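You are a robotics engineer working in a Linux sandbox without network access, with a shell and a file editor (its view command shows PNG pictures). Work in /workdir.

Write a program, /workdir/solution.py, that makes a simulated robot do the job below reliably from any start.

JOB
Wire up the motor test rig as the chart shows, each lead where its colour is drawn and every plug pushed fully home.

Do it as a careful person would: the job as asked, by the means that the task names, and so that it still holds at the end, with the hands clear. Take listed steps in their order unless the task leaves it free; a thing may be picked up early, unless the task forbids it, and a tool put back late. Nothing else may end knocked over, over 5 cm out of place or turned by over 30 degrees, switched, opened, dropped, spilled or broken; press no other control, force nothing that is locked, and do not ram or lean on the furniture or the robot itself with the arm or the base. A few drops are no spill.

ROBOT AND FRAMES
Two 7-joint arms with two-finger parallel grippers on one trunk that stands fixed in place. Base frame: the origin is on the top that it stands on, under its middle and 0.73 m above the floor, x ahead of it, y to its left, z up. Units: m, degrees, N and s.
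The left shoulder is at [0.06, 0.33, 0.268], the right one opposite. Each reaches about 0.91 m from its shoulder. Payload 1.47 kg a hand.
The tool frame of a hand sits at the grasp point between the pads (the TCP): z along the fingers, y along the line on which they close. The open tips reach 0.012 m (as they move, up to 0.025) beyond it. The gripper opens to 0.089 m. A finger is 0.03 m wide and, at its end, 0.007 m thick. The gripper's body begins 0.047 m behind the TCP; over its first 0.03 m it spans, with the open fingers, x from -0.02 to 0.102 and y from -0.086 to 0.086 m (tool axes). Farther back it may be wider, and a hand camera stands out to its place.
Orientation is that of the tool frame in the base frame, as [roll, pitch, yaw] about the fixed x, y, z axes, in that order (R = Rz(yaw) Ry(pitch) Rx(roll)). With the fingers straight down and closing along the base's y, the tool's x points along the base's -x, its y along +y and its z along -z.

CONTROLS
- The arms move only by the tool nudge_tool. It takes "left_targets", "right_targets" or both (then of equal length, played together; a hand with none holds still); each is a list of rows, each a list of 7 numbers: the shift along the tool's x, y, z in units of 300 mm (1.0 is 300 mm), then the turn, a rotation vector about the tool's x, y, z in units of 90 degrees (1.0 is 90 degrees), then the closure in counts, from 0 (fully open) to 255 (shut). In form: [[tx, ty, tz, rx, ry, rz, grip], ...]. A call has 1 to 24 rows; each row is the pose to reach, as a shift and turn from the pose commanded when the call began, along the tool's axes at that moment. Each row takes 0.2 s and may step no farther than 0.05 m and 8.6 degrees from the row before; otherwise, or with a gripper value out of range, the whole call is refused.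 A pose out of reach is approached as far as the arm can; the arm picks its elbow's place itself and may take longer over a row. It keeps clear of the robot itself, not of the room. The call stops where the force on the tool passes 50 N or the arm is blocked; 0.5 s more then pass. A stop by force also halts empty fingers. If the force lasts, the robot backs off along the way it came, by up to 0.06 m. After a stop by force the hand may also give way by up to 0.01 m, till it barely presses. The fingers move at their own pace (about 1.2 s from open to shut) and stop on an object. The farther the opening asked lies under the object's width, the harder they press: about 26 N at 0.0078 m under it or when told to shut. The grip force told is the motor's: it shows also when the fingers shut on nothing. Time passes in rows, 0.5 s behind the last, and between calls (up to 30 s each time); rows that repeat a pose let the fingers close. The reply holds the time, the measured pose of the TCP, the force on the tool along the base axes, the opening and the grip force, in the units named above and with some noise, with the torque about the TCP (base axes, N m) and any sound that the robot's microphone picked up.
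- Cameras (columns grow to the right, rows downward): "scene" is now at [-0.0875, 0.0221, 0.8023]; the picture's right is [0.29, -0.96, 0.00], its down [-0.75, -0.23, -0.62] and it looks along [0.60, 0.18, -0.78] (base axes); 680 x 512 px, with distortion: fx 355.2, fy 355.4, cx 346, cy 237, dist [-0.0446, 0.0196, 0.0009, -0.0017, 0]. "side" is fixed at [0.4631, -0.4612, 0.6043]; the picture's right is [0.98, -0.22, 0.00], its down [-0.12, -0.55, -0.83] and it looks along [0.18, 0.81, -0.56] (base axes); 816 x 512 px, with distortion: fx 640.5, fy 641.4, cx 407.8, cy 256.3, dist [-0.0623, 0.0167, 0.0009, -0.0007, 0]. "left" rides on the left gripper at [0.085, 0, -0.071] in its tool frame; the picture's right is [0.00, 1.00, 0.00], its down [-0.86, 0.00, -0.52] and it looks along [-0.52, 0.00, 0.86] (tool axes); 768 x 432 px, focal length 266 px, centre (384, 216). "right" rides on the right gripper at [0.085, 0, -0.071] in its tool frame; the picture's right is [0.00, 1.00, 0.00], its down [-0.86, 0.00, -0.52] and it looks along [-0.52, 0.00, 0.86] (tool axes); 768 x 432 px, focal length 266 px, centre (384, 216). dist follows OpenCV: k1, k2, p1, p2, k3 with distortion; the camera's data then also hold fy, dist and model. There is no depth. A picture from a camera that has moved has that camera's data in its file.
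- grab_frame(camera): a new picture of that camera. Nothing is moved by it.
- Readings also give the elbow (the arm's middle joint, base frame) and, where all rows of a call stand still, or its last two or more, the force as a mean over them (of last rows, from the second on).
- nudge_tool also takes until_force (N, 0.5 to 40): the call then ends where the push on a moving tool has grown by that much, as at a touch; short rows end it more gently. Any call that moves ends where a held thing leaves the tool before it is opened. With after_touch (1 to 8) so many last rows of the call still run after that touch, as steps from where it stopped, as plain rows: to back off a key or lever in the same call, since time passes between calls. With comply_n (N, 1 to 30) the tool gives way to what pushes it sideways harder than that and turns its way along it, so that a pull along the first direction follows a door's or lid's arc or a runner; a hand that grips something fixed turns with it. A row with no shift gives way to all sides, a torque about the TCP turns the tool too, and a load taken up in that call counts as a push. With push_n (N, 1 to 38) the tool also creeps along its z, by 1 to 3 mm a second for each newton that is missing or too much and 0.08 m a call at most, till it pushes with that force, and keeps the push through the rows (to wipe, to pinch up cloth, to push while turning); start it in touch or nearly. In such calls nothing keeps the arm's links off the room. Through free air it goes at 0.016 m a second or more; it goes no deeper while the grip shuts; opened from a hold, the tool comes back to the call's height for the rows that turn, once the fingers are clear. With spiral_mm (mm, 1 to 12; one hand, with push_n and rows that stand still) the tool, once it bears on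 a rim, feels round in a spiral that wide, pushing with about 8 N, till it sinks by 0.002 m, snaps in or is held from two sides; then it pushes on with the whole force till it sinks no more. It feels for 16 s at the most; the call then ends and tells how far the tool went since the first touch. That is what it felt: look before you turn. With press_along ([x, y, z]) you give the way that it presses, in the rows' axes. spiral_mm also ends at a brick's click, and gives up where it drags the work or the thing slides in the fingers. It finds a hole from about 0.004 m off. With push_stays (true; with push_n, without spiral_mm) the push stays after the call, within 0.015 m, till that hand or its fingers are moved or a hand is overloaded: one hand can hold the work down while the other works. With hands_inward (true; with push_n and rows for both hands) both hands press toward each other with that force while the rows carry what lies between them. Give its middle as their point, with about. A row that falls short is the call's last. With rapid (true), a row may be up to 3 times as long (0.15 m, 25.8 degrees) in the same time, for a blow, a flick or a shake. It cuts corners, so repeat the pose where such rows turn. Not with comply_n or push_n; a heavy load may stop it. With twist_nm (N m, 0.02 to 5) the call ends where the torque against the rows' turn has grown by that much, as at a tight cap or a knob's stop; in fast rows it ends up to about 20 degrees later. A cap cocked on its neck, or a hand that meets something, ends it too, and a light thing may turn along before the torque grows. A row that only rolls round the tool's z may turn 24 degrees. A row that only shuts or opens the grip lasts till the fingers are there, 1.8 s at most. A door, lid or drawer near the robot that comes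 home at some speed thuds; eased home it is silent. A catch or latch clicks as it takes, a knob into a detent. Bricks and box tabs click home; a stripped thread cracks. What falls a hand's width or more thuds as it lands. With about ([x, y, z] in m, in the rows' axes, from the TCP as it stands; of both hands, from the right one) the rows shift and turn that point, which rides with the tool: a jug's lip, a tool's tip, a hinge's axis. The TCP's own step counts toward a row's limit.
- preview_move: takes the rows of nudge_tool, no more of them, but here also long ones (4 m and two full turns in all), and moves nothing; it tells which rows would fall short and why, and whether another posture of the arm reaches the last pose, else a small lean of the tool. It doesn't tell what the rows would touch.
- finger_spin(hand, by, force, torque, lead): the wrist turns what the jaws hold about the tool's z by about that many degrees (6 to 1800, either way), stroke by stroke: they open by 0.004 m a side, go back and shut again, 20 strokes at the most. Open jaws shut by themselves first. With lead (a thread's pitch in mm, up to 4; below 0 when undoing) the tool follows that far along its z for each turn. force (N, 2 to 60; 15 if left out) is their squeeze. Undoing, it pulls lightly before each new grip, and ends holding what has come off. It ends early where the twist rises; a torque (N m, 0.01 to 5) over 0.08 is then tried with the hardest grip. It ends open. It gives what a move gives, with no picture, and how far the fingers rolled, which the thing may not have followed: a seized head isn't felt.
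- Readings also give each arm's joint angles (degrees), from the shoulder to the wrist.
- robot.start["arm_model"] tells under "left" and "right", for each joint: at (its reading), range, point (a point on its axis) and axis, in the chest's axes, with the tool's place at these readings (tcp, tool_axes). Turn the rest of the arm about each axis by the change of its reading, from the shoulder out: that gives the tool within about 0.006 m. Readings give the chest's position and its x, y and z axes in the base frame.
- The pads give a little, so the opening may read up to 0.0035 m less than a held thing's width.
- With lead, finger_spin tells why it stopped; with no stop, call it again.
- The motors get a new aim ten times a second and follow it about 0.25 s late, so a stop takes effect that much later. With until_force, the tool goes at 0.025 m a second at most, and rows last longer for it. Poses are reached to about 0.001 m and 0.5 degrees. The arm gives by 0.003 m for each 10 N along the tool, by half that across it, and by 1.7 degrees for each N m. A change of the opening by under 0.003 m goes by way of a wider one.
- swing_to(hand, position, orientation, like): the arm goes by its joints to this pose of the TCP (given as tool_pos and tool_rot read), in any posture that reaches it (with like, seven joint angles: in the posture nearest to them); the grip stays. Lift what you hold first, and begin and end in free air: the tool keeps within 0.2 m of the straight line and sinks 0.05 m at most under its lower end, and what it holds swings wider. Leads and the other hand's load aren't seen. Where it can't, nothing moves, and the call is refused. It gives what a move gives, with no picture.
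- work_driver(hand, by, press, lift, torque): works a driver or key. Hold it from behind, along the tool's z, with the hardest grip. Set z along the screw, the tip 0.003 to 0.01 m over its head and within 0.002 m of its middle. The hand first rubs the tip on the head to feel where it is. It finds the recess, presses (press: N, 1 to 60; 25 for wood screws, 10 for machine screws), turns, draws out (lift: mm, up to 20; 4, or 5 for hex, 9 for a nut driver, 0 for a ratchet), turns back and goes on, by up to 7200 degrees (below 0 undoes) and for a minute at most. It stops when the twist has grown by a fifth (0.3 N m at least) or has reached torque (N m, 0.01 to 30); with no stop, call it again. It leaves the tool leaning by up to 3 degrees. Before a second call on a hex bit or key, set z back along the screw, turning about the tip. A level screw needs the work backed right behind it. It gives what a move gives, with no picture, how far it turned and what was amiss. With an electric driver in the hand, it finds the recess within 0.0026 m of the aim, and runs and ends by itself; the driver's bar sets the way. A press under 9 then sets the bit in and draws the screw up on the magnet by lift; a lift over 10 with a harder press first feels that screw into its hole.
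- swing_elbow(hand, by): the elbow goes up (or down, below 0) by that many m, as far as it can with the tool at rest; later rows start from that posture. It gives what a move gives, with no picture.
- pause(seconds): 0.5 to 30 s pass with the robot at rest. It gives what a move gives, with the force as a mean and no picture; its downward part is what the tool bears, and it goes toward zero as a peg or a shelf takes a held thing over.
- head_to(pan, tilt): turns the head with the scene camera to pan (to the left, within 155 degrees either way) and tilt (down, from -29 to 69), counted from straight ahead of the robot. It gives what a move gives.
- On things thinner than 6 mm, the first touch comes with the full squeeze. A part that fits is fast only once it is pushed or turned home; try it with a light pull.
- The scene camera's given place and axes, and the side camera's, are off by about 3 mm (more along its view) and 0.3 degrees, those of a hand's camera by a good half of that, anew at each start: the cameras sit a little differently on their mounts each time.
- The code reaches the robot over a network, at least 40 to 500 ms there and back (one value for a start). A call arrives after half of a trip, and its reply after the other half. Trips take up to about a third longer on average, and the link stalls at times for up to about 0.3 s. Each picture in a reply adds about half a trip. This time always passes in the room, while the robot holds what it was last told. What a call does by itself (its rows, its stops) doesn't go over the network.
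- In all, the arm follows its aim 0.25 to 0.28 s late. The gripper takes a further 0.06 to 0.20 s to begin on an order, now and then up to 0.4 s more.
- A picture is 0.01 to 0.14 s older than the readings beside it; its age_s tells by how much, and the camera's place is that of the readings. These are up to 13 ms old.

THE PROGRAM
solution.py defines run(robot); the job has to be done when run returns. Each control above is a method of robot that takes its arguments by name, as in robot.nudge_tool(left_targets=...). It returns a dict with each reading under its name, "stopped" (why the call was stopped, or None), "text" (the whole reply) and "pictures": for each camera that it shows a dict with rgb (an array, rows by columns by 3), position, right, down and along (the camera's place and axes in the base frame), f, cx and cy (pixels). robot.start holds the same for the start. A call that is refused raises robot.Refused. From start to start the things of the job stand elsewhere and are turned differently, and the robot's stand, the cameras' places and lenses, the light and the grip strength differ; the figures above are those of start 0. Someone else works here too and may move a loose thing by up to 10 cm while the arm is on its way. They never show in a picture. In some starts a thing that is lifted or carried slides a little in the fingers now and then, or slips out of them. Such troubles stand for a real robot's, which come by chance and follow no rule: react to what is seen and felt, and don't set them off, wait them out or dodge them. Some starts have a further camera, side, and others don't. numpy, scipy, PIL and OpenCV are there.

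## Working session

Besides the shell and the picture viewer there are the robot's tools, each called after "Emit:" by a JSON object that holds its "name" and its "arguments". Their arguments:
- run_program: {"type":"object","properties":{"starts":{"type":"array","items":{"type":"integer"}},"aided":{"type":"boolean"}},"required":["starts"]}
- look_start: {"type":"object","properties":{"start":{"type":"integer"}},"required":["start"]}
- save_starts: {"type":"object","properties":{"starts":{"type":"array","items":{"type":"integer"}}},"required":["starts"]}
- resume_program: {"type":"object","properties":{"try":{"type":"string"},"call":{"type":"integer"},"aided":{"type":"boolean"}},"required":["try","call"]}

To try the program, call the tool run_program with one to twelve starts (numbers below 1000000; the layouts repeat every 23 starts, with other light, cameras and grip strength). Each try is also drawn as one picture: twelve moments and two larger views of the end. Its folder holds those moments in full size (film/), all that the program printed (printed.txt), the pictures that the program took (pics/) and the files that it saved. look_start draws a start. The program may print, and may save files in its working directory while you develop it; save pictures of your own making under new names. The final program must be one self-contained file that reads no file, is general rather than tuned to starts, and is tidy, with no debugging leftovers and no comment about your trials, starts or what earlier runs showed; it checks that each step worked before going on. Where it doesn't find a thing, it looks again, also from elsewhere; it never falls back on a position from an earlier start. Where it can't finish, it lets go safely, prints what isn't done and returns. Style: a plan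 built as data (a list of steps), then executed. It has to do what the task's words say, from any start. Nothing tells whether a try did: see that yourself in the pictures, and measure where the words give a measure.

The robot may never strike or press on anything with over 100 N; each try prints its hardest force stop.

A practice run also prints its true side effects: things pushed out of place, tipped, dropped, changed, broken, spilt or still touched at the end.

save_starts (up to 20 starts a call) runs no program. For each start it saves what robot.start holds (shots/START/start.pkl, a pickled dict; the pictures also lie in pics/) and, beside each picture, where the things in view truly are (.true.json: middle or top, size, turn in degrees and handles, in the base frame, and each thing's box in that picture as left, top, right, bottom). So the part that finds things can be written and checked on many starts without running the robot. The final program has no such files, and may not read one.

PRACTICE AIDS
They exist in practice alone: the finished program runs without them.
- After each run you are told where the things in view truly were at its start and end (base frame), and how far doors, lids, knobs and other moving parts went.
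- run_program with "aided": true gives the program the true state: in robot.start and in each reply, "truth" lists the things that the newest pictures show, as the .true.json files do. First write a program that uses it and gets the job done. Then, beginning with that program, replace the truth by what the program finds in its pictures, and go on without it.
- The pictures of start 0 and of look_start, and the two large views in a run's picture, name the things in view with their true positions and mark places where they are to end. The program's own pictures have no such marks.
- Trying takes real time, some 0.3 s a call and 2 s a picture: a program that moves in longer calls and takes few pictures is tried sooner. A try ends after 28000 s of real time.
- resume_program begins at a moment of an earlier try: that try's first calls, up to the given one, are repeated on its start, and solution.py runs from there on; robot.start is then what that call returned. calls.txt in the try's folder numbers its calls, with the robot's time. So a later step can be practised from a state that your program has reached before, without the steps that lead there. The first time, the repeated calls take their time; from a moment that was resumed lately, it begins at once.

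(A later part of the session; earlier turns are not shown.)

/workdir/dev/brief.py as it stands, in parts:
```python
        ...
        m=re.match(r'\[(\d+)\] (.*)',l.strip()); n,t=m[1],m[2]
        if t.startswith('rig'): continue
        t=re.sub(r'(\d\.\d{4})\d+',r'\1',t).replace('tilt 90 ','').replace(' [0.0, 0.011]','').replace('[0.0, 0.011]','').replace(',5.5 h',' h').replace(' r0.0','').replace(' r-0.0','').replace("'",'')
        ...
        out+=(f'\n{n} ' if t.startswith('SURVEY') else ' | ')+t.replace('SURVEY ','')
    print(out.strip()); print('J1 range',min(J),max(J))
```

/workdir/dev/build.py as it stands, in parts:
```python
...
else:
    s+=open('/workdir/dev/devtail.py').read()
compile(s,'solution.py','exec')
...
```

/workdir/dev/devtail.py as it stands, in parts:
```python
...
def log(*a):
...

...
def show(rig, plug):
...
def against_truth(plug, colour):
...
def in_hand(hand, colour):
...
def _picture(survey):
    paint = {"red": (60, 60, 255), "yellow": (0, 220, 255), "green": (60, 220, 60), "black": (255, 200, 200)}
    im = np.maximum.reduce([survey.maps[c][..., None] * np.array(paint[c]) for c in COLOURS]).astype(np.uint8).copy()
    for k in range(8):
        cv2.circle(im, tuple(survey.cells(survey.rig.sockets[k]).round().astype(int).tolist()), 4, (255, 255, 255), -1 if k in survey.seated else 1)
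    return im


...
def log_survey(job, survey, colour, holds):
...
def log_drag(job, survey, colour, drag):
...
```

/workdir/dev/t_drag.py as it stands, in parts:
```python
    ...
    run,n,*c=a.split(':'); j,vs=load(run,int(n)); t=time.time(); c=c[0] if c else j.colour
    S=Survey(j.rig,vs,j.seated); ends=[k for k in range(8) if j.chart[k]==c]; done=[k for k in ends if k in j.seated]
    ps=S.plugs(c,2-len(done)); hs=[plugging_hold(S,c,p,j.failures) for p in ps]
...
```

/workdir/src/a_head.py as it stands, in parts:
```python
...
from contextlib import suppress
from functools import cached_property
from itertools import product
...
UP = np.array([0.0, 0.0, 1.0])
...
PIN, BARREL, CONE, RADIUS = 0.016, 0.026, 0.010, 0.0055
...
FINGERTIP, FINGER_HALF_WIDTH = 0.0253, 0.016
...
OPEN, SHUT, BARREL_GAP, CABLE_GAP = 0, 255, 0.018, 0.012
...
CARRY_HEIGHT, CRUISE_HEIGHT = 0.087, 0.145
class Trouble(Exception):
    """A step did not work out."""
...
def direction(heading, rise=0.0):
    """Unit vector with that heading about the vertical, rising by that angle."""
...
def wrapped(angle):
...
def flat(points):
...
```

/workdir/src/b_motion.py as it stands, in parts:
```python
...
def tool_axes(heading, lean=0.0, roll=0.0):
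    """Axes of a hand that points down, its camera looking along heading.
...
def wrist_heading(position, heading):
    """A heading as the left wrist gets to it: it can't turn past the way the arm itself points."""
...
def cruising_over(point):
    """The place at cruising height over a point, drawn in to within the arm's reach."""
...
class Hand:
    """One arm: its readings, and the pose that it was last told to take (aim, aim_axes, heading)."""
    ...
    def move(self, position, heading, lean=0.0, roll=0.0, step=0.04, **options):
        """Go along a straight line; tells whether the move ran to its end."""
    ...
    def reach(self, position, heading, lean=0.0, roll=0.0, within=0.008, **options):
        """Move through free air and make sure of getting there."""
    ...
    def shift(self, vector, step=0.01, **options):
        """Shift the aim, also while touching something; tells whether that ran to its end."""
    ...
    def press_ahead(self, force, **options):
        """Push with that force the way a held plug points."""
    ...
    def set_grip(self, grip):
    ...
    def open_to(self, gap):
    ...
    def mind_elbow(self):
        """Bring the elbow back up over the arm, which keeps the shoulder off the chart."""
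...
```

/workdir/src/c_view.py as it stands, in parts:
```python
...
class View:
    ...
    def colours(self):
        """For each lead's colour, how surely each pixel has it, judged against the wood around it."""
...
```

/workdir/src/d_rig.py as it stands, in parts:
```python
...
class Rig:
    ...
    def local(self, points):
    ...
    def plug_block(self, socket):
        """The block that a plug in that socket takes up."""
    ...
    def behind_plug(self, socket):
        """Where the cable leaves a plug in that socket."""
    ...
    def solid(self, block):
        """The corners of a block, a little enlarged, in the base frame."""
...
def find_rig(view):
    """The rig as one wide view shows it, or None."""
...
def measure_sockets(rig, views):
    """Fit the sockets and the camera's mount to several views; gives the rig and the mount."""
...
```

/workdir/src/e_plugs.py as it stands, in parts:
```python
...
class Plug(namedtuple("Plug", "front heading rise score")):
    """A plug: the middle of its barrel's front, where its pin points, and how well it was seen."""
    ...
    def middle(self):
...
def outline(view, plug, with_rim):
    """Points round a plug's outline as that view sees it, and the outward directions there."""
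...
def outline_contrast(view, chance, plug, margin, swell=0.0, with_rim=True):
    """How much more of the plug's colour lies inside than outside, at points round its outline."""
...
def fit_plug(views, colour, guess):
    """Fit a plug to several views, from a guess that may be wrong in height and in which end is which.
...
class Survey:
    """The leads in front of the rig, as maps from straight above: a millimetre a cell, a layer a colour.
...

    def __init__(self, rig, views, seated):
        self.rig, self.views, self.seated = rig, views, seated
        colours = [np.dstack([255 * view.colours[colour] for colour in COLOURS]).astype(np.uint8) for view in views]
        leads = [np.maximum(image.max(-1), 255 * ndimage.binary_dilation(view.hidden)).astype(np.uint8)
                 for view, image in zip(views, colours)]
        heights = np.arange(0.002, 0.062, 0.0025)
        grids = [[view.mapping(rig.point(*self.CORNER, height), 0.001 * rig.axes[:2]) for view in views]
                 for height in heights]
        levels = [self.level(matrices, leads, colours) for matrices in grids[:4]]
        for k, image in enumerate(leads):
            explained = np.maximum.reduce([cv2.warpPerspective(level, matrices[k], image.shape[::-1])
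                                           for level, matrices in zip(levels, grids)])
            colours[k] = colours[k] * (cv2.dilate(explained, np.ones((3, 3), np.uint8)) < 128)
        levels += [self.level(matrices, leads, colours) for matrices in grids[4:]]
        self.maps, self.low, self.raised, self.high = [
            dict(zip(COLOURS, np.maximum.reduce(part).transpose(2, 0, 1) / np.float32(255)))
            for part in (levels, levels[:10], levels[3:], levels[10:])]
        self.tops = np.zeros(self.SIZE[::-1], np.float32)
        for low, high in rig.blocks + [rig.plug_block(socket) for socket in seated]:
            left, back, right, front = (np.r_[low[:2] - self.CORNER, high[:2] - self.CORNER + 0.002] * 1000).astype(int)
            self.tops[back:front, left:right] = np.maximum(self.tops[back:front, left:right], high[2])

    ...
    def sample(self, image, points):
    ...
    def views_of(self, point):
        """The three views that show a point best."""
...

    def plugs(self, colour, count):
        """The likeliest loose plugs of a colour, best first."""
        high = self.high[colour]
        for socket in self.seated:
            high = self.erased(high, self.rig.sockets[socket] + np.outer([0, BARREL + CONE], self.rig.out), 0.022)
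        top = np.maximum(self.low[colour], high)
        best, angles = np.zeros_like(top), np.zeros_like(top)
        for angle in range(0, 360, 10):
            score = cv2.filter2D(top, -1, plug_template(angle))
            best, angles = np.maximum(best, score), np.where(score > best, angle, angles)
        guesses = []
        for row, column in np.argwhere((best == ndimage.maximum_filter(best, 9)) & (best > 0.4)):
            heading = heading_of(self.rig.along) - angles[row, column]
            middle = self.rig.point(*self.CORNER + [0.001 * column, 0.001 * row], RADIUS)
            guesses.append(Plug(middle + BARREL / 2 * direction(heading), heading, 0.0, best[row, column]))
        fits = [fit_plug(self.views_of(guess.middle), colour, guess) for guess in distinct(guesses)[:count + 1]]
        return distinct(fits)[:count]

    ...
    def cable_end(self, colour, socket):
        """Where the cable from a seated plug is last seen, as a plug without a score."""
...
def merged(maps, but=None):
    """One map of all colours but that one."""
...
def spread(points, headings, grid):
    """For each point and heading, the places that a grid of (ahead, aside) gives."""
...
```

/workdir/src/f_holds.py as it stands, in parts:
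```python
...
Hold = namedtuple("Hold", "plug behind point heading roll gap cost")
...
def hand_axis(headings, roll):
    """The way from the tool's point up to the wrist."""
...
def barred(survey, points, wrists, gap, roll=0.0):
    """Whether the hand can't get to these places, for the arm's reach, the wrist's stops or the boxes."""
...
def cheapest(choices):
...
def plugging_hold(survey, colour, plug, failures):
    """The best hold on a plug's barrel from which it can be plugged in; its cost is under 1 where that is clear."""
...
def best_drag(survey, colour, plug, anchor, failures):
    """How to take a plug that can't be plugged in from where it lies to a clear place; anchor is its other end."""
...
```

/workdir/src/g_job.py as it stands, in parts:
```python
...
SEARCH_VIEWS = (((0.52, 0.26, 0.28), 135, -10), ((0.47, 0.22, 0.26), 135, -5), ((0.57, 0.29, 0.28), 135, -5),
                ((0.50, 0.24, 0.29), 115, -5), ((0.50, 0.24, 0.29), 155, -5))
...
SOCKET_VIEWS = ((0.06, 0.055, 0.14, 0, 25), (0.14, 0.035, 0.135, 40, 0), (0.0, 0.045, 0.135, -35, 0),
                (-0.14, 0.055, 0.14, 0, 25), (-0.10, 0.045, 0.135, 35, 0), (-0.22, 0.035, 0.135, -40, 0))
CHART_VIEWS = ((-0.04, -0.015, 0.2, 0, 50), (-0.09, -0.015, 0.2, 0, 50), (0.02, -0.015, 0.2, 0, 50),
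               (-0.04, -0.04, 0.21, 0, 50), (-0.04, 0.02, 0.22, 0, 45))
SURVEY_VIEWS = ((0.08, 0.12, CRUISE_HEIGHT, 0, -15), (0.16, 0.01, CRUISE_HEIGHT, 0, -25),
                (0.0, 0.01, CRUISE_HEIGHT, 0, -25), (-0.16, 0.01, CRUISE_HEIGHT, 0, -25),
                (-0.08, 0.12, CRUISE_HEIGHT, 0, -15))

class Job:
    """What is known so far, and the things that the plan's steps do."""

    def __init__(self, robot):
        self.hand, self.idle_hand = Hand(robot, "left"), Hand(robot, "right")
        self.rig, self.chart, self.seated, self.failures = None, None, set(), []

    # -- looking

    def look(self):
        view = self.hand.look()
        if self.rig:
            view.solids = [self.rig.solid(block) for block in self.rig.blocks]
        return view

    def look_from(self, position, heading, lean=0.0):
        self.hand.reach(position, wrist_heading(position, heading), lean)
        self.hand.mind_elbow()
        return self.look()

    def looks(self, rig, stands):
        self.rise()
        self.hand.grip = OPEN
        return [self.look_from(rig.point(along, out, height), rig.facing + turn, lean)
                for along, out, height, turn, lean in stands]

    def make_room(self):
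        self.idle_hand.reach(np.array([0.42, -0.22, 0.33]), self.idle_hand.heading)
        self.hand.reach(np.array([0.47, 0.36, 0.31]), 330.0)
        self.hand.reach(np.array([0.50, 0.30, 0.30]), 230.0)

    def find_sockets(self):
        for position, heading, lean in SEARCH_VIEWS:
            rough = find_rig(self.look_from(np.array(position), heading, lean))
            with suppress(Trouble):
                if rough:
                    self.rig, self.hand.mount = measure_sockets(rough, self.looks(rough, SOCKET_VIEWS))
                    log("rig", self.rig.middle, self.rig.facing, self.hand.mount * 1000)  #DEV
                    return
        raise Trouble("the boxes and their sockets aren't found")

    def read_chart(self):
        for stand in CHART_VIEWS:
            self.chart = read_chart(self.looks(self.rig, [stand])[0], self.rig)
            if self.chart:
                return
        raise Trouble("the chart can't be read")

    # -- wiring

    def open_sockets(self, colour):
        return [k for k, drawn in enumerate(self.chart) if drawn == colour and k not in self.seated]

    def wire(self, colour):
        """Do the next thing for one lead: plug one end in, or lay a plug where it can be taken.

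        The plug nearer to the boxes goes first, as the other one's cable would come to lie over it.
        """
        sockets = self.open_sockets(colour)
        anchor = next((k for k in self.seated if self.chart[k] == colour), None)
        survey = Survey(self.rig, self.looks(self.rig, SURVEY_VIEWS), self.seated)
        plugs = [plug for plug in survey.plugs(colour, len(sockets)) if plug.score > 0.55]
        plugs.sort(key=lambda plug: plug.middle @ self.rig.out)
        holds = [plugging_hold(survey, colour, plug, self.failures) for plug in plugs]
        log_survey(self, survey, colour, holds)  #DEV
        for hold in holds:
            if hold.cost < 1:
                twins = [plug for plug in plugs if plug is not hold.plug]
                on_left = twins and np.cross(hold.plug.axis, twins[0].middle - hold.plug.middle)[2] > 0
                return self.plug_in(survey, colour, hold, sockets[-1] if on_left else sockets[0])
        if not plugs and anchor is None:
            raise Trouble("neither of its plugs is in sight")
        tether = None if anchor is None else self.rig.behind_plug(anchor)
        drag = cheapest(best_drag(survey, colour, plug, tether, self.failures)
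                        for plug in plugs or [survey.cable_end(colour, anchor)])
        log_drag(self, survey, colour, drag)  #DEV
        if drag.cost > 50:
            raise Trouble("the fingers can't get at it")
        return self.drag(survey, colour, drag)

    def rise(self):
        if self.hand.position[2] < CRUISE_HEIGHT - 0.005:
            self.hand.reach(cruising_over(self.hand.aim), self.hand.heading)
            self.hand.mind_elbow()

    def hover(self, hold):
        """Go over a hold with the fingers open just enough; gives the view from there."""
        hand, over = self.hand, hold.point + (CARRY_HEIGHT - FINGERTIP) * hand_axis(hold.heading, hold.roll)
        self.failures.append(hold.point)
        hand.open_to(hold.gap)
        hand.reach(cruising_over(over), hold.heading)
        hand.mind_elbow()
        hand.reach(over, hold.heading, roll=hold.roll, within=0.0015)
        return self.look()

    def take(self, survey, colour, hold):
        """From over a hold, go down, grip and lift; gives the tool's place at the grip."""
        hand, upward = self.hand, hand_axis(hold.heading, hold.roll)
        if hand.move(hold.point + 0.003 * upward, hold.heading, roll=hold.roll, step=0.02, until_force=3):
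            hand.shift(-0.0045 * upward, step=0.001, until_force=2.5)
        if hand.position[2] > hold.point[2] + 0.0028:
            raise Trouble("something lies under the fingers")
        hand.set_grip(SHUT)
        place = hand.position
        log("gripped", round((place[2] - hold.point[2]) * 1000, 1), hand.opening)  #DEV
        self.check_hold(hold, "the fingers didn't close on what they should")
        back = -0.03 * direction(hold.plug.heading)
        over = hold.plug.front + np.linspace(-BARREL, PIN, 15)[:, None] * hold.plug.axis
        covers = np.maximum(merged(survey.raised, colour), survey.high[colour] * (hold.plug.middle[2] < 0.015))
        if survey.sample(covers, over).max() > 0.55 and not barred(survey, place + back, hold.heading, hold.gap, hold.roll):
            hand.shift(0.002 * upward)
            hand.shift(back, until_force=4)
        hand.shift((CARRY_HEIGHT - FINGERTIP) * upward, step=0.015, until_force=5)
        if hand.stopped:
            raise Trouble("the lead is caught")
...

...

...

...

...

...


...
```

```bash
cd /workdir; python3 - <<'E'
s=open('src/e_plugs.py').read()
s=s.replace('''    def __init__(self, rig, views, seated):
        self.rig, self.views, self.seated = rig, views, seated
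''','''    def __init__(self, rig, views, chart):
        self.rig, self.views = rig, views
''')
s=s.replace('''        self.tops = np.zeros(self.SIZE[::-1], np.float32)
        for low, high in rig.blocks + [rig.plug_block(socket) for socket in seated]:''','''        gaps = {socket: self.gap_at(socket, colour) for socket, colour in enumerate(chart)}
        self.gaps = {socket: gap for socket, gap in gaps.items() if gap is not None}
        self.tops = np.zeros(self.SIZE[::-1], np.float32)
        for low, high in rig.blocks + [rig.plug_block(socket) for socket in self.gaps]:''')
s=s.replace("        for socket in self.seated:\n","        for socket in self.gaps:\n")
s=s.replace('''    def plugs(self, colour, count):''','''    def gap_at(self, socket, colour):
        """How far the plug in a socket stands off it, or None where the socket has no plug of that colour."""
        rig, gaps = self.rig, np.arange(-0.004, PIN, 0.001)
        rear = rig.sockets[socket] + np.outer(np.linspace(BARREL, BARREL + CONE, 6), rig.out)
        contrasts, weights = np.zeros(len(gaps)), np.ones(len(gaps))
        for view in self.views_of(rear[-1]):
            shown = 1.0 - ndimage.binary_dilation(view.hidden, iterations=2)
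            for k, gap in enumerate(gaps):
                plug = Plug(rig.sockets[socket] + gap * rig.out, rig.facing, 0.0, 0.0)
                weight = view.sample(shown, outline(view, plug, False)[0])
                contrasts[k] += weight @ outline_contrast(view, view.colours[colour], plug, 0.0012, with_rim=False)
                weights[k] += weight.sum()
        scores = contrasts / weights
        return gaps[scores.argmax()] if scores.max() * self.sample(self.high[colour], rear).mean() > 0.2 else None

    def plugs(self, colour, count):''')
open('src/e_plugs.py','w').write(s)

s=open('src/g_job.py').read()
a=s.index('class Job:')
s=s[:a]+'''class Job:
    """What is known so far, and the things that the plan's steps do."""

    def __init__(self, robot):
        self.hand, self.idle_hand = Hand(robot, "left"), Hand(robot, "right")
        self.rig, self.chart = None, None
        self.snapped, self.seated, self.checked = set(), set(), False
        self.failures = []

    # -- looking

    def look(self):
        view = self.hand.look()
        if self.rig:
            view.solids = [self.rig.solid(block) for block in self.rig.blocks]
        return view

    def look_from(self, position, heading, lean):
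        self.hand.reach(position, wrist_heading(position, heading), lean)
        self.hand.mind_elbow()
        return self.look()

    def looks(self, rig, stands):
        self.let_go()
        self.hand.grip = OPEN
        return [self.look_from(rig.point(along, out, height), rig.facing + turn, lean)
                for along, out, height, turn, lean in stands]

    def survey(self):
        """Look over the leads.  A plug counts as seated where it has snapped in and is seen to be there."""
        survey = Survey(self.rig, self.looks(self.rig, SURVEY_VIEWS), self.chart)
        self.seated = {socket for socket, gap in survey.gaps.items() if socket in self.snapped and gap < 0.0035}
        self.checked = True
        if self.seated != self.snapped: log("DOUBT", self.snapped - self.seated, survey.gaps)  #DEV
        return survey

    def open_sockets(self, colour):
        return [k for k, drawn in enumerate(self.chart) if drawn == colour and k not in self.seated]

    # -- the plan's steps; each tells whether its goal is reached

    def make_room(self):
        self.idle_hand.reach(np.array([0.42, -0.22, 0.33]), self.idle_hand.heading)
        self.hand.reach(np.array([0.47, 0.36, 0.31]), 330.0)
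        self.hand.reach(np.array([0.50, 0.30, 0.30]), 230.0)
        return True

    def find_sockets(self, stands):
        position, heading, lean = next(stands)
        rough = find_rig(self.look_from(np.array(position), heading, lean))
        if rough:
            self.rig, self.hand.mount = measure_sockets(rough, self.looks(rough, SOCKET_VIEWS))
            log("rig", self.rig.middle, self.rig.facing, self.hand.mount * 1000)  #DEV
        return self.rig is not None

    def read_chart(self, stands):
        self.chart = read_chart(*self.looks(self.rig, [next(stands)]), self.rig)
        log("chart", self.chart and "".join(colour[0] for colour in self.chart))  #DEV
        return self.chart is not None

    def wire(self, colour):
        """Do the next thing for one lead, if anything is left to do."""
        if self.open_sockets(colour):
            survey = self.survey()
            sockets = self.open_sockets(colour)
            started = [socket for socket in sockets if socket in survey.gaps]
            self.checked = not sockets
            if started:
                log("PRESS", started[0], survey.gaps)  #DEV
                self.press_in(started[0], survey.gaps[started[0]])
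            elif sockets:
                self.fetch_plug(survey, colour, sockets)
        return not self.open_sockets(colour)

    def check_plugs(self):
        if not self.checked:
            survey = self.survey()  #DEV
            log_survey(self, survey, "all", [])  #DEV
            return len(self.seated) == len(self.chart)  #DEV
            self.survey()
        return len(self.seated) == len(self.chart)

    def stand_clear(self):
        self.let_go()
        if self.rig:
            place = self.rig.point(0.0, 0.12, 0.22)
            self.hand.reach(place, wrist_heading(place, self.rig.facing))
        return True

    # -- handling the leads

    def fetch_plug(self, survey, colour, sockets):
        """Plug one end of a lead in, or else lay a plug where it can be taken.

        The plug nearer to the boxes goes first, as the other one's cable would come to lie
        over it, and it goes to the socket that leaves the lead untwisted.
        """
        plugs = [plug for plug in survey.plugs(colour, len(sockets)) if plug.score > 0.55]
        plugs.sort(key=lambda plug: plug.middle @ self.rig.out)
        holds = [plugging_hold(survey, colour, plug, self.failures) for plug in plugs]
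        log_survey(self, survey, colour, holds)  #DEV
        for hold in holds:
            if hold.cost < 1:
                on_left = any(np.cross(hold.plug.axis, plug.middle - hold.plug.middle)[2] > 0 for plug in plugs)
                self.plug_in(survey, colour, hold, sockets[-1] if on_left else sockets[0])
                return
        anchor = next((socket for socket in self.seated if self.chart[socket] == colour), None)
        if anchor is None and not plugs:
            raise Trouble("neither of its plugs is in sight")
        tether = None if anchor is None else self.rig.behind_plug(anchor)
        drag = cheapest(best_drag(survey, colour, plug, tether, self.failures)
                        for plug in plugs or [survey.cable_end(colour, anchor)])
        log_drag(self, survey, colour, drag)  #DEV
        if drag.cost > 50:
            raise Trouble("the fingers can't get at it")
        self.drag(survey, colour, drag)

    def drag(self, survey, colour, drag):
        hand, hold = self.hand, drag.hold
        view = self.hover(hold)
        spot = hold.point - (FINGERTIP - 0.004) * hand_axis(hold.heading, hold.roll)
        across = spread(spot, hold.heading, np.c_[np.zeros(9), np.linspace(-0.004, 0.004, 9)])
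        if view.sample(view.colours[colour], across).max() < 0.4:
            raise Trouble("the lead isn't where it was")
        self.grasp(hold)
        self.lift(survey, colour, hold)
        hand.move(flat(drag.point) + hand.aim[2] * UP, drag.heading, step=0.015, until_force=4)
        if hand.stopped: log("drag stopped")  #DEV
        self.let_go()

    def plug_in(self, survey, colour, hold, socket):
        hand, rig = self.hand, self.rig
        view = self.hover(hold)
        plug = fit_plug(survey.views_of(hold.plug.middle) + [view], colour, hold.plug)
        seen = view.sample(view.colours[colour], plug.front - np.outer(np.linspace(0.002, BARREL, 13), plug.axis)).mean()
        log("refit", show(rig, plug), round(seen, 2), against_truth(plug, colour))  #DEV
        if seen < 0.5 or np.linalg.norm(plug.front - hold.plug.front) > 0.004:
            raise Trouble("the plug isn't where it was")
        hold = hold._replace(plug=plug, point=hold.point + plug.front - hold.plug.front,
                             heading=hold.heading + wrapped(plug.heading - hold.plug.heading))
        self.grasp(hold)
        in_fingers = tool_axes(hold.heading, 0.0, hold.roll).inv().apply(plug.front - hand.position) * [1, 0, 1]
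        target = rig.sockets[socket] - tool_axes(rig.facing, -plug.rise).apply(in_fingers)
        self.lift(survey, colour, hold)
        along, out, height = rig.local(hand.aim)
        if out < 0.065:
            hand.reach(rig.point(along, 0.07, height), hand.heading, step=0.02, until_force=5)
        facing = wrist_heading(target, rig.facing)
        hand.reach(rig.point(rig.local(target)[0], 0.07, CARRY_HEIGHT), facing, step=0.02, until_force=5)
        hand.look(); log("in hand", in_hand(hand, colour), "believed", in_fingers * 1000)  #DEV
        self.check_hold(hold, "the plug slipped out of the fingers")
        hand.reach(target + (PIN + 0.008) * rig.out, facing, -plug.rise, within=0.0008, step=0.02, until_force=6)
        hand.shift(-(PIN + 0.010) * rig.out, until_force=5)
        log("first push", rig.local(hand.position) - rig.local(target), hand.snapped)  #DEV
        if not hand.snapped and (hand.position - target) @ rig.out > PIN - 0.005:
            hand.press_ahead(18, spiral_mm=6)
            log("SPIRAL", np.round((rig.local(hand.position) - rig.local(target)) * 1000, 1), hand.snapped)  #DEV
        self.push_home(socket)
        self.failures.pop()

    def press_in(self, socket, gap):
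        """Take hold of a plug that sticks out of its socket, and push it home."""
        rig = self.rig
        plug = Plug(rig.sockets[socket] + max(gap, 0.0) * rig.out, rig.facing, 0.0, 1.0)
        point = plug.front + 0.024 * rig.out + (FINGERTIP - RADIUS) * UP
        hold = Hold(plug, 0.024, point, wrist_heading(point, rig.facing), 0, BARREL_GAP, 0.0)
        self.hover(hold)
        self.grasp(hold)
        self.push_home(socket)

    def push_home(self, socket):
        """Push the held plug until it snaps and let it go; one that doesn't snap is drawn back over the table."""
        hand, rig = self.hand, self.rig
        for force in (18, 28):
            if not hand.snapped:
                hand.press_ahead(force)
        if not hand.snapped:
            log("no snap", np.round((rig.local(hand.position) - rig.local(rig.sockets[socket])) * 1000, 1), hand.opening)  #DEV
            hand.shift(hand.position + 0.025 * rig.out - hand.aim)
            hand.move(rig.point(rig.local(hand.aim)[0], 0.1, CARRY_HEIGHT), hand.heading, step=0.02, until_force=5)
            raise Trouble("the plug didn't snap home")
        self.snapped.add(socket)
        self.seated.add(socket)
        log("SEATED", socket)  #DEV
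        hand.shift(0.8 * (hand.position - hand.aim))
        hand.open_to(BARREL_GAP)
        hand.shift(hand.position + 0.005 * rig.out - hand.aim, step=0.02)
        self.let_go()

    def hover(self, hold):
        """Go over a hold with the fingers open just enough; gives the view from there."""
        hand, over = self.hand, hold.point + (CARRY_HEIGHT - FINGERTIP) * hand_axis(hold.heading, hold.roll)
        self.failures.append(hold.point)
        hand.open_to(hold.gap)
        hand.reach(cruising_over(over), hold.heading)
        hand.mind_elbow()
        hand.reach(over, hold.heading, roll=hold.roll, within=0.0015)
        return self.look()

    def grasp(self, hold):
        """From over a hold, feel the way down and shut the fingers."""
        hand, upward = self.hand, hand_axis(hold.heading, hold.roll)
        if hand.move(hold.point + 0.003 * upward, hold.heading, roll=hold.roll, step=0.02, until_force=3):
            hand.shift(-0.0045 * upward, step=0.001, until_force=2.5)
        if hand.position[2] > hold.point[2] + 0.0028:
            raise Trouble("something lies under the fingers")
        hand.set_grip(SHUT)
        log("gripped", round((hand.position[2] - hold.point[2]) * 1000, 1), hand.opening)  #DEV
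        self.check_hold(hold, "the fingers didn't close on what they should")

    def lift(self, survey, colour, hold):
        """Lift what is held; a plug that lies under a cable is drawn out backwards first."""
        hand, upward = self.hand, hand_axis(hold.heading, hold.roll)
        back = -0.03 * direction(hold.plug.heading)
        plug_line = hold.plug.front + np.outer(np.linspace(-BARREL, PIN, 15), hold.plug.axis)
        covers = np.maximum(merged(survey.raised, colour), survey.high[colour] * (hold.plug.middle[2] < 0.015))
        if survey.sample(covers, plug_line).max() > 0.55 \\
                and not barred(survey, hold.point + back, hold.heading, hold.gap, hold.roll):
            hand.shift(0.002 * upward)
            hand.shift(back, until_force=4)
        if not hand.shift((CARRY_HEIGHT - FINGERTIP) * upward, step=0.015, until_force=5):
            raise Trouble("the lead is caught")
        self.check_hold(hold, "the lead slipped out of the fingers")

    def check_hold(self, hold, complaint):
        low, high = (0.0095, 0.0128) if hold.gap == BARREL_GAP else (0.0008, 0.0075)
        if not low < self.hand.opening < high:
            raise Trouble(complaint)

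    def let_go(self):
        """Lay down what the fingers hold, open them, and rise clear of everything."""
        hand = self.hand
        if hand.grip == SHUT:
            if hand.opening > 0.0008 and hand.position[2] > FINGERTIP + 0.006:
                hand.shift((FINGERTIP + 0.002 - hand.aim[2]) * UP, step=0.02, until_force=3)
            hand.open_to(np.clip(hand.opening + 0.007, CABLE_GAP, 0.03))
        if hand.position[2] < CARRY_HEIGHT:
            hand.shift((CARRY_HEIGHT - hand.position[2]) * hand_axis(hand.heading, hand.roll), step=0.02)
        if hand.position[2] < CRUISE_HEIGHT - 0.015:
            hand.reach(cruising_over(hand.aim), hand.heading)
            hand.mind_elbow()


# ---------------------------------------------------------------- the plan

Step = namedtuple("Step", "goal action tries vital", defaults=(1, False))


def make_plan(job):
    """The steps in their order.  Later rounds take up only what a check has found undone."""
    plan = [Step("make room for the left hand", job.make_room, 2),
            Step("find the sockets", partial(job.find_sockets, iter(SEARCH_VIEWS)), len(SEARCH_VIEWS), True),
            Step("read the chart", partial(job.read_chart, iter(CHART_VIEWS)), len(CHART_VIEWS), True)]
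    for _ in range(3):
        plan += [Step(f"wire the {colour} lead", partial(job.wire, colour), 7)
                 for colour in ("green", "yellow", "black", "red")]
        plan.append(Step("see all plugs sit in their sockets", job.check_plugs, 2))
    return plan + [Step("take the hand clear", job.stand_clear, 2)]


def carry_out(step, job, robot):
    """Try a step until its goal is reached; after any trouble the hand lets go safely."""
    for _ in range(step.tries):
        try:
            if step.action():
                return True
        except (Trouble, robot.Refused) as trouble:
            print(f"Trying to {step.goal}: {trouble}.")
            log("TROUBLE", trouble)  #DEV
            with suppress(Trouble, robot.Refused):
                job.let_go()
    return False


def run(robot):
    job = Job(robot)
    reached = {}
    for step in make_plan(job):
        reached[step.goal] = carry_out(step, job, robot)
        if step.vital and not reached[step.goal]:
            print("No lead is wired.")
            break
    undone = [goal for goal, done in reached.items() if not done]
    print("Not done: " + "; ".join(undone) + "." if undone else "All eight plugs are home, as the chart shows.")
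'''
open('src/g_job.py','w').write(s)
s=open('src/a_head.py').read()
s=s.replace("from functools import cached_property","from functools import cached_property, partial")
open('src/a_head.py','w').write(s)
s=open('dev/devtail.py').read().replace("k in survey.seated","k in survey.gaps"); open('dev/devtail.py','w').write(s)
import glob
for f in glob.glob('dev/t_*.py'):
    s=open(f).read().replace('Survey(j.rig,vs,j.seated)','Survey(j.rig,vs,j.chart)'); open(f,'w').write(s)
s=open('dev/brief.py').read()
s=s.replace("if t.startswith('rig'): continue","if t.startswith(('rig','chart rybryggb')): continue\n        t=re.sub(r'SURVEY (\\w+) \\[[^\\]]*\\]',r'SURVEY \\1',t)")
s=s.replace("    print(out.strip())","""    if '-s' in sys.argv:
        out=' '.join(re.sub(r'^(\\d+) (\\w).*?(?= \\||$)',r'\\1\\2',x).replace(' | SEATED ','=').replace(' | TROUBLE ',' !') for x in re.sub(r' \\| DRAG \\[.*?\\] h-?\\d+ (b\\d+) .*?(?= \\||\\n|$)',r' | \\1',out).strip().split('\\n')).replace(' | ',':')
    print(out.strip())""")
open('dev/brief.py','w').write(s)
E
python3 dev/build.py; python3 dev/brief.py 016 -s; python3 dev/t_drag.py 2 016_start0:290
```

```text
1299 lines
== 016_start0
35g=6 69g:b17 97g=5 132y=1 163y=4 195b=7 231b:b72 259b=2 290r:b64 320r:b96 350r=3 380r:b17 !red something lies under the fingers 401r:b68 431r=0 466r
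J1 range -52 18
== 016_start14
39g=6 80g=5 116y !yellow the plug isnt where it was 137y !yellow the plug isnt where it was 157y !yellow the plug isnt where it was 175y !yellow the plug isnt where it was 193y !yellow the plug isnt where it was 214y !yellow the plug isnt where it was 237y !yellow the plug isnt where it was 257b:b52 286b=7 325b=2 363r=0 395r=3 427r
J1 range -48 21
== 016_start8
35g=6 71g:b7 97g=5 132y=1 171y=4 204b=7 241b=2 275r=3 309r:b52 341r=0 375r
J1 range -82 20
6.0 
[0] SURVEY red [1, 2, 4, 5, 6, 7] ['(-18,140,5.5 h15 r-8.0 s0.61) c20.2', '(-205,130,5.5 h356 r0.0 s0.51) c11.3']
[0] DRAG [-157.   94.] h210 b148 R0 c2.5 to [-282.   82.] h216 c4.9
[0] DRAG [-213.  121.] h176 b12 R0 c9.7 to [-238.  146.] h176 c10.4
```

Emit:
{"name": "run_program", "arguments": {"starts": [26,34,35,36,38]}}

```text
start 26: the program ran to its end; ended at 547 s after 329 calls; force stops 0; side effects: none; picture: runs/017_start26/film.png
truly, at the start (base frame, m): red test lead middle [0.473, 0.137, 0.003]; red test plug middle [0.59, 0.153, 0.006], turned -114.0 degrees; red test plug middle [0.576, 0.185, 0.006], turned -53.0 degrees; yellow test lead middle [0.451, 0.187, 0.003]; yellow test plug middle [0.543, 0.259, 0.006], turned -53.0 degrees; yellow test plug middle [0.51, 0.284, 0.006], turned -76.0 degrees; green test lead middle [0.72, 0.509, 0.002]; green test plug middle [0.658, 0.393, 0.006], turned 68.0 degrees; green test plug middle [0.621, 0.413, 0.006], turned 60.0 degrees; black test lead middle [0.775, 0.323, 0.002]; black test plug middle [0.684, 0.222, 0.006], turned 51.0 degrees; black test plug middle [0.658, 0.254, 0.006], turned 38.0 degrees; wiring chart middle [0.314, 0.489, 0.133], turned 37.0 degrees
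truly, at the end (base frame, m): red test lead middle [0.468, 0.208, 0.034]; red test plug middle [0.498, 0.321, 0.042], turned 47.0 degrees; red test plug middle [0.364, 0.187, 0.042], turned -178.0 degrees; yellow test lead middle [0.545, 0.234, 0.021]; yellow test plug middle [0.556, 0.379, 0.042], turned -139.0 degrees; yellow test plug middle [0.402, 0.225, 0.042], turned -135.0 degrees; green test lead middle [0.703, 0.344, 0.017]; green test plug middle [0.594, 0.417, 0.042], turned 42.0 degrees; green test plug middle [0.652, 0.475, 0.042], turned 49.0 degrees; black test lead middle [0.646, 0.328, 0.025]; black test plug middle [0.46, 0.283, 0.042], turned -179.0 degrees; black test plug middle [0.69, 0.513, 0.042], turned 96.0 degrees; wiring chart middle [0.314, 0.489, 0.133], turned 37.0 degrees
All eight plugs are home, as the chart shows.

start 34: the program ran to its end; ended at 534 s after 307 calls; force stops 0; side effects: none; picture: runs/017_start34/film.png
truly, at the start (base frame, m): red test lead middle [0.523, 0.064, 0.002]; red test plug middle [0.589, 0.16, 0.006], turned -84.0 degrees; red test plug middle [0.551, 0.177, 0.006], turned -137.0 degrees; yellow test lead middle [0.406, 0.107, 0.002]; yellow test plug middle [0.49, 0.186, 0.006], turned -110.0 degrees; yellow test plug middle [0.456, 0.211, 0.006], turned -140.0 degrees; green test lead middle [0.708, 0.388, 0.003]; green test plug middle [0.589, 0.314, 0.006], turned -46.0 degrees; green test plug middle [0.581, 0.359, 0.006], turned -53.0 degrees; black test lead middle [0.741, 0.368, 0.003]; black test plug middle [0.66, 0.261, 0.006], turned 27.0 degrees; black test plug middle [0.631, 0.288, 0.006], turned 142.0 degrees; wiring chart middle [0.346, 0.493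, 0.133], turned 45.0 degrees
truly, at the end (base frame, m): red test lead middle [0.503, 0.181, 0.023]; red test plug middle [0.498, 0.321, 0.042], turned 109.0 degrees; red test plug middle [0.364, 0.187, 0.042], turned -147.0 degrees; yellow test lead middle [0.547, 0.233, 0.022]; yellow test plug middle [0.556, 0.379, 0.042], turned -156.0 degrees; yellow test plug middle [0.402, 0.225, 0.042], turned -137.0 degrees; green test lead middle [0.721, 0.361, 0.017]; green test plug middle [0.594, 0.417, 0.042], turned -130.0 degrees; green test plug middle [0.652, 0.475, 0.042], turned 46.0 degrees; black test lead middle [0.645, 0.329, 0.022]; black test plug middle [0.46, 0.283, 0.042], turned -171.0 degrees; black test plug middle [0.69, 0.513, 0.042], turned -153.0 degrees; wiring chart middle [0.346, 0.493, 0.133], turned 45.0 degrees
All eight plugs are home, as the chart shows.

start 35: the program ran to its end; ended at 889 s after 435 calls; force stops 0; side effects: none; picture: runs/017_start35/film.png
truly, at the start (base frame, m): red test lead middle [0.504, 0.139, 0.002]; red test plug middle [0.613, 0.179, 0.006], turned -140.0 degrees; red test plug middle [0.591, 0.215, 0.006], turned 178.0 degrees; yellow test lead middle [0.391, 0.145, 0.002]; yellow test plug middle [0.498, 0.191, 0.006], turned -130.0 degrees; yellow test plug middle [0.475, 0.226, 0.006], turned -160.0 degrees; green test lead middle [0.657, 0.416, 0.002]; green test plug middle [0.593, 0.296, 0.006], turned 65.0 degrees; green test plug middle [0.559, 0.321, 0.006], turned 52.0 degrees; black test lead middle [0.763, 0.427, 0.002]; black test plug middle [0.676, 0.322, 0.006], turned 54.0 degrees; black test plug middle [0.648, 0.353, 0.006], turned 41.0 degrees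; wiring chart middle [0.36, 0.514, 0.133], turned 40.0 degrees
truly, at the end (base frame, m): red test lead middle [0.505, 0.189, 0.022]; red test plug middle [0.498, 0.321, 0.042], turned -135.0 degrees; red test plug middle [0.364, 0.187, 0.042], turned -150.0 degrees; yellow test lead middle [0.531, 0.225, 0.021]; yellow test plug middle [0.556, 0.379, 0.042], turned 13.0 degrees; yellow test plug middle [0.402, 0.225, 0.042], turned -133.0 degrees; green test lead middle [0.703, 0.355, 0.018]; green test plug middle [0.652, 0.475, 0.042], turned 49.0 degrees; green test plug middle [0.594, 0.417, 0.042], turned -136.0 degrees; black test lead middle [0.644, 0.328, 0.022]; black test plug middle [0.46, 0.283, 0.042], turned -125.0 degrees; black test plug middle [0.69, 0.513, 0.042], turned 51.0 degrees; wiring chart middle [0.36, 0.514, 0.133], turned 40.0 degrees
Trying to wire the green lead: the plug didn't snap home.
All eight plugs are home, as the chart shows.

start 36: the program ran to its end; ended at 589 s after 339 calls; force stops 0; side effects: none; picture: runs/017_start36/film.png
truly, at the start (base frame, m): red test lead middle [0.54, 0.118, 0.003]; red test plug middle [0.631, 0.189, 0.006], turned -50.0 degrees; red test plug middle [0.601, 0.218, 0.006], turned -47.0 degrees; yellow test lead middle [0.502, 0.157, 0.003]; yellow test plug middle [0.566, 0.253, 0.006], turned 152.0 degrees; yellow test plug middle [0.532, 0.268, 0.006], turned 171.0 degrees; green test lead middle [0.7, 0.474, 0.002]; green test plug middle [0.637, 0.353, 0.006], turned 66.0 degrees; green test plug middle [0.604, 0.378, 0.006], turned 53.0 degrees; black test lead middle [0.754, 0.39, 0.002]; black test plug middle [0.698, 0.267, 0.006], turned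 69.0 degrees; black test plug middle [0.663, 0.29, 0.006], turned 56.0 degrees; wiring chart middle [0.365, 0.499, 0.133], turned 46.0 degrees
truly, at the end (base frame, m): red test lead middle [0.497, 0.18, 0.023]; red test plug middle [0.498, 0.321, 0.042], turned 39.0 degrees; red test plug middle [0.364, 0.186, 0.042], turned -145.0 degrees; yellow test lead middle [0.546, 0.232, 0.022]; yellow test plug middle [0.556, 0.379, 0.042], turned -147.0 degrees; yellow test plug middle [0.402, 0.225, 0.042], turned -137.0 degrees; green test lead middle [0.718, 0.359, 0.016]; green test plug middle [0.594, 0.417, 0.042], turned -179.0 degrees; green test plug middle [0.652, 0.475, 0.042], turned 45.0 degrees; black test lead middle [0.645, 0.329, 0.023]; black test plug middle [0.46, 0.283, 0.042], turned -165.0 degrees; black test plug middle [0.69, 0.513, 0.042], turned -140.0 degrees; wiring chart middle [0.365, 0.499, 0.133], turned 46.0 degrees
All eight plugs are home, as the chart shows.

start 38: the program ran to its end; ended at 508 s after 307 calls; force stops 0; side effects: none; picture: runs/017_start38/film.png
truly, at the start (base frame, m): red test lead middle [0.399, 0.06, 0.002]; red test plug middle [0.506, 0.106, 0.006], turned -137.0 degrees; red test plug middle [0.482, 0.141, 0.006], turned -178.0 degrees; yellow test lead middle [0.396, 0.177, 0.002]; yellow test plug middle [0.501, 0.219, 0.006], turned -142.0 degrees; yellow test plug middle [0.483, 0.257, 0.006], turned -160.0 degrees; green test lead middle [0.661, 0.348, 0.002]; green test plug middle [0.625, 0.26, 0.006], turned -64.0 degrees; green test plug middle [0.558, 0.23, 0.006], turned 56.0 degrees; black test lead middle [0.751, 0.383, 0.003]; black test plug middle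 [0.677, 0.269, 0.006], turned -3.0 degrees; black test plug middle [0.64, 0.304, 0.006], turned 156.0 degrees; wiring chart middle [0.337, 0.514, 0.133], turned 36.0 degrees
truly, at the end (base frame, m): red test lead middle [0.502, 0.181, 0.023]; red test plug middle [0.498, 0.321, 0.042], turned 172.0 degrees; red test plug middle [0.363, 0.187, 0.042], turned 51.0 degrees; yellow test lead middle [0.549, 0.236, 0.022]; yellow test plug middle [0.556, 0.379, 0.042], turned -174.0 degrees; yellow test plug middle [0.402, 0.225, 0.042], turned -133.0 degrees; green test lead middle [0.711, 0.405, 0.017]; green test plug middle [0.594, 0.417, 0.042], turned -134.0 degrees; green test plug middle [0.652, 0.475, 0.042], turned -131.0 degrees; black test lead middle [0.653, 0.339, 0.025]; black test plug middle [0.46, 0.283, 0.042], turned -148.0 degrees; black test plug middle [0.69, 0.513, 0.042], turned 33.0 degrees; wiring chart middle [0.337, 0.514, 0.133], turned 36.0 degrees
All eight plugs are home, as the chart shows.
```

```bash
cd /workdir; mkdir -p backup; cp -r src backup/src_017; python3 dev/brief.py 017 -s; grep -B9 -A6 "no snap" runs/017_start35/log.txt | cut -c1-260
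```

```text
== 017_start26
35g=5 66g:SPIRAL [-0.5 -0.8 1.6] True=6 106y=1 140y=4 176b:SPIRAL [-0.1 0.7 1.7] True=7 208b:SPIRAL [ 0.8 -0.1 0.2] True=2 240r=3 271r:b17 297r=0 328a
J1 range -50 22
== 017_start34
34g=6 69g=5 104y=1 138y:SPIRAL [-0.3 0.4 0.8] True=4 174b=7 208b=2 238r:SPIRAL [ 0.3 -1.8 1.4] True=0 273r=3 306a
J1 range -54 31
== 017_start35
33g:no snap [-1.2 15. 25.2] 0.0111 !the plug didnt snap home 68g:SPIRAL [ 0.8 -0.7 0.1] True=6 101g:b32 128g:SPIRAL [-0.7 -0.3 0.5] True=5 161y=1 194y=4 225b=2 256b:b52 286b=7 321r:SPIRAL [ 0.1 -0.4 0.4] True=3 351r:b32 378r:b32 403r=0 434a
J1 range -51 20
== 017_start36
35g:SPIRAL [ 1.3 -1.8 -0.2] True=6 70g=5 103y:SPIRAL [0.8 0.2 0.6] True=1 139y=4 169b=7 206b:SPIRAL [0.1 0.1 0.7] True=2 239r=3 273r:b84 304r:SPIRAL [ 0.8 -0.1 0.8] True=0 338a
J1 range -78 17
== 017_start38
33g=6 65g=5 97y=4 130y=1 163b:SPIRAL [-0.1 -0.4 1.6] True=7 200b=2 235r=0 270r:SPIRAL [0.2 0.4 1.4] True=3 306a
J1 range -54 20
  .41 t82.9 unz [634.  179.6  87.3] h233.2 J [ -8.  24.  12. 108.] F [-1.3 -0.9 -0.6] op 0.0114 {'until_force': 5}  
  .42 t90.5 unz [796.6 184.   88.2] h135.0 J [-28.  45.  27.  80.] F [0.1 0.1 1.3] op 0.0114 {'until_force': 5}  
  .43 look
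[43] in hand None believed [-18.2668  -0.      22.0184]
  .44 t93.5 unz [797.1 157.3  64.7] h135.0 J [-31.  44.  26.  86.] F [-0.3 -0.6 -0.2] op 0.0114 {'until_force': 6}  
  .45 t95.3 unz [797.1 142.8  64.1] h135.1 J [-33.  42.  26.  88.] F [ 0.9 -3.  -0.9] op 0.0111 {'until_force': 5} stopped in row 3 (left hand): the force on the tool changed by as much as was asked; the c 
[45] first push [ 0.0003  0.0095 -0.0008] False
  .46 t98.7 unz [796.2 137.   66.1] h133.9 J [-35.  41.  27.  92.] F [ 7.8 17.5 -5.9] op 0.0111 {'push_n': 18, 'press_along': [-1, 0, 0]}  
  .47 t102.0 unz [795.6 130.   68.1] h133.7 J [-36.  40.  27.  93.] F [11.7 28.6 -8.1] op 0.0111 {'push_n': 28, 'press_along': [-1, 0, 0]}  
[47] no snap [-1.2 15.  25.2] 0.0111
  .48 t103.8 unz [796.6 149.1  65.8] h135.1 J [-32.  43.  26.  87.] F [-0.3  0.3  0.1] op 0.0111   
  .49 t107.5 unz [796.3 207.9  84.2] h135.1 J [-25.  48.  26.  75.] F [ 0.3  0.6 -0.9] op 0.0111 {'until_force': 5}  
[49] TROUBLE the plug didn't snap home
  .50 t110.8 unz [797.8 208.5  33.1] h135.0 J [-24.  53.  24.  75.] F [ 1.7 -0.3  1.3] op 0.0111 {'until_force': 3} stopped in row 3 (left hand): the force on the tool changed by as much as was asked; the c 
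  .51 t112.6 unz [797.8 208.4  32.4] h135.0 J [-24.  53.  24.  75.] F [ 0.2 -0.6 -1.5] op 0.0192   
  .52 t114.1 unz [796.  208.7  87.8] h135.0 J [-24.  48.  25.  75.] F [ 0.1 -0.3 -0.7] op 0.0192   
```

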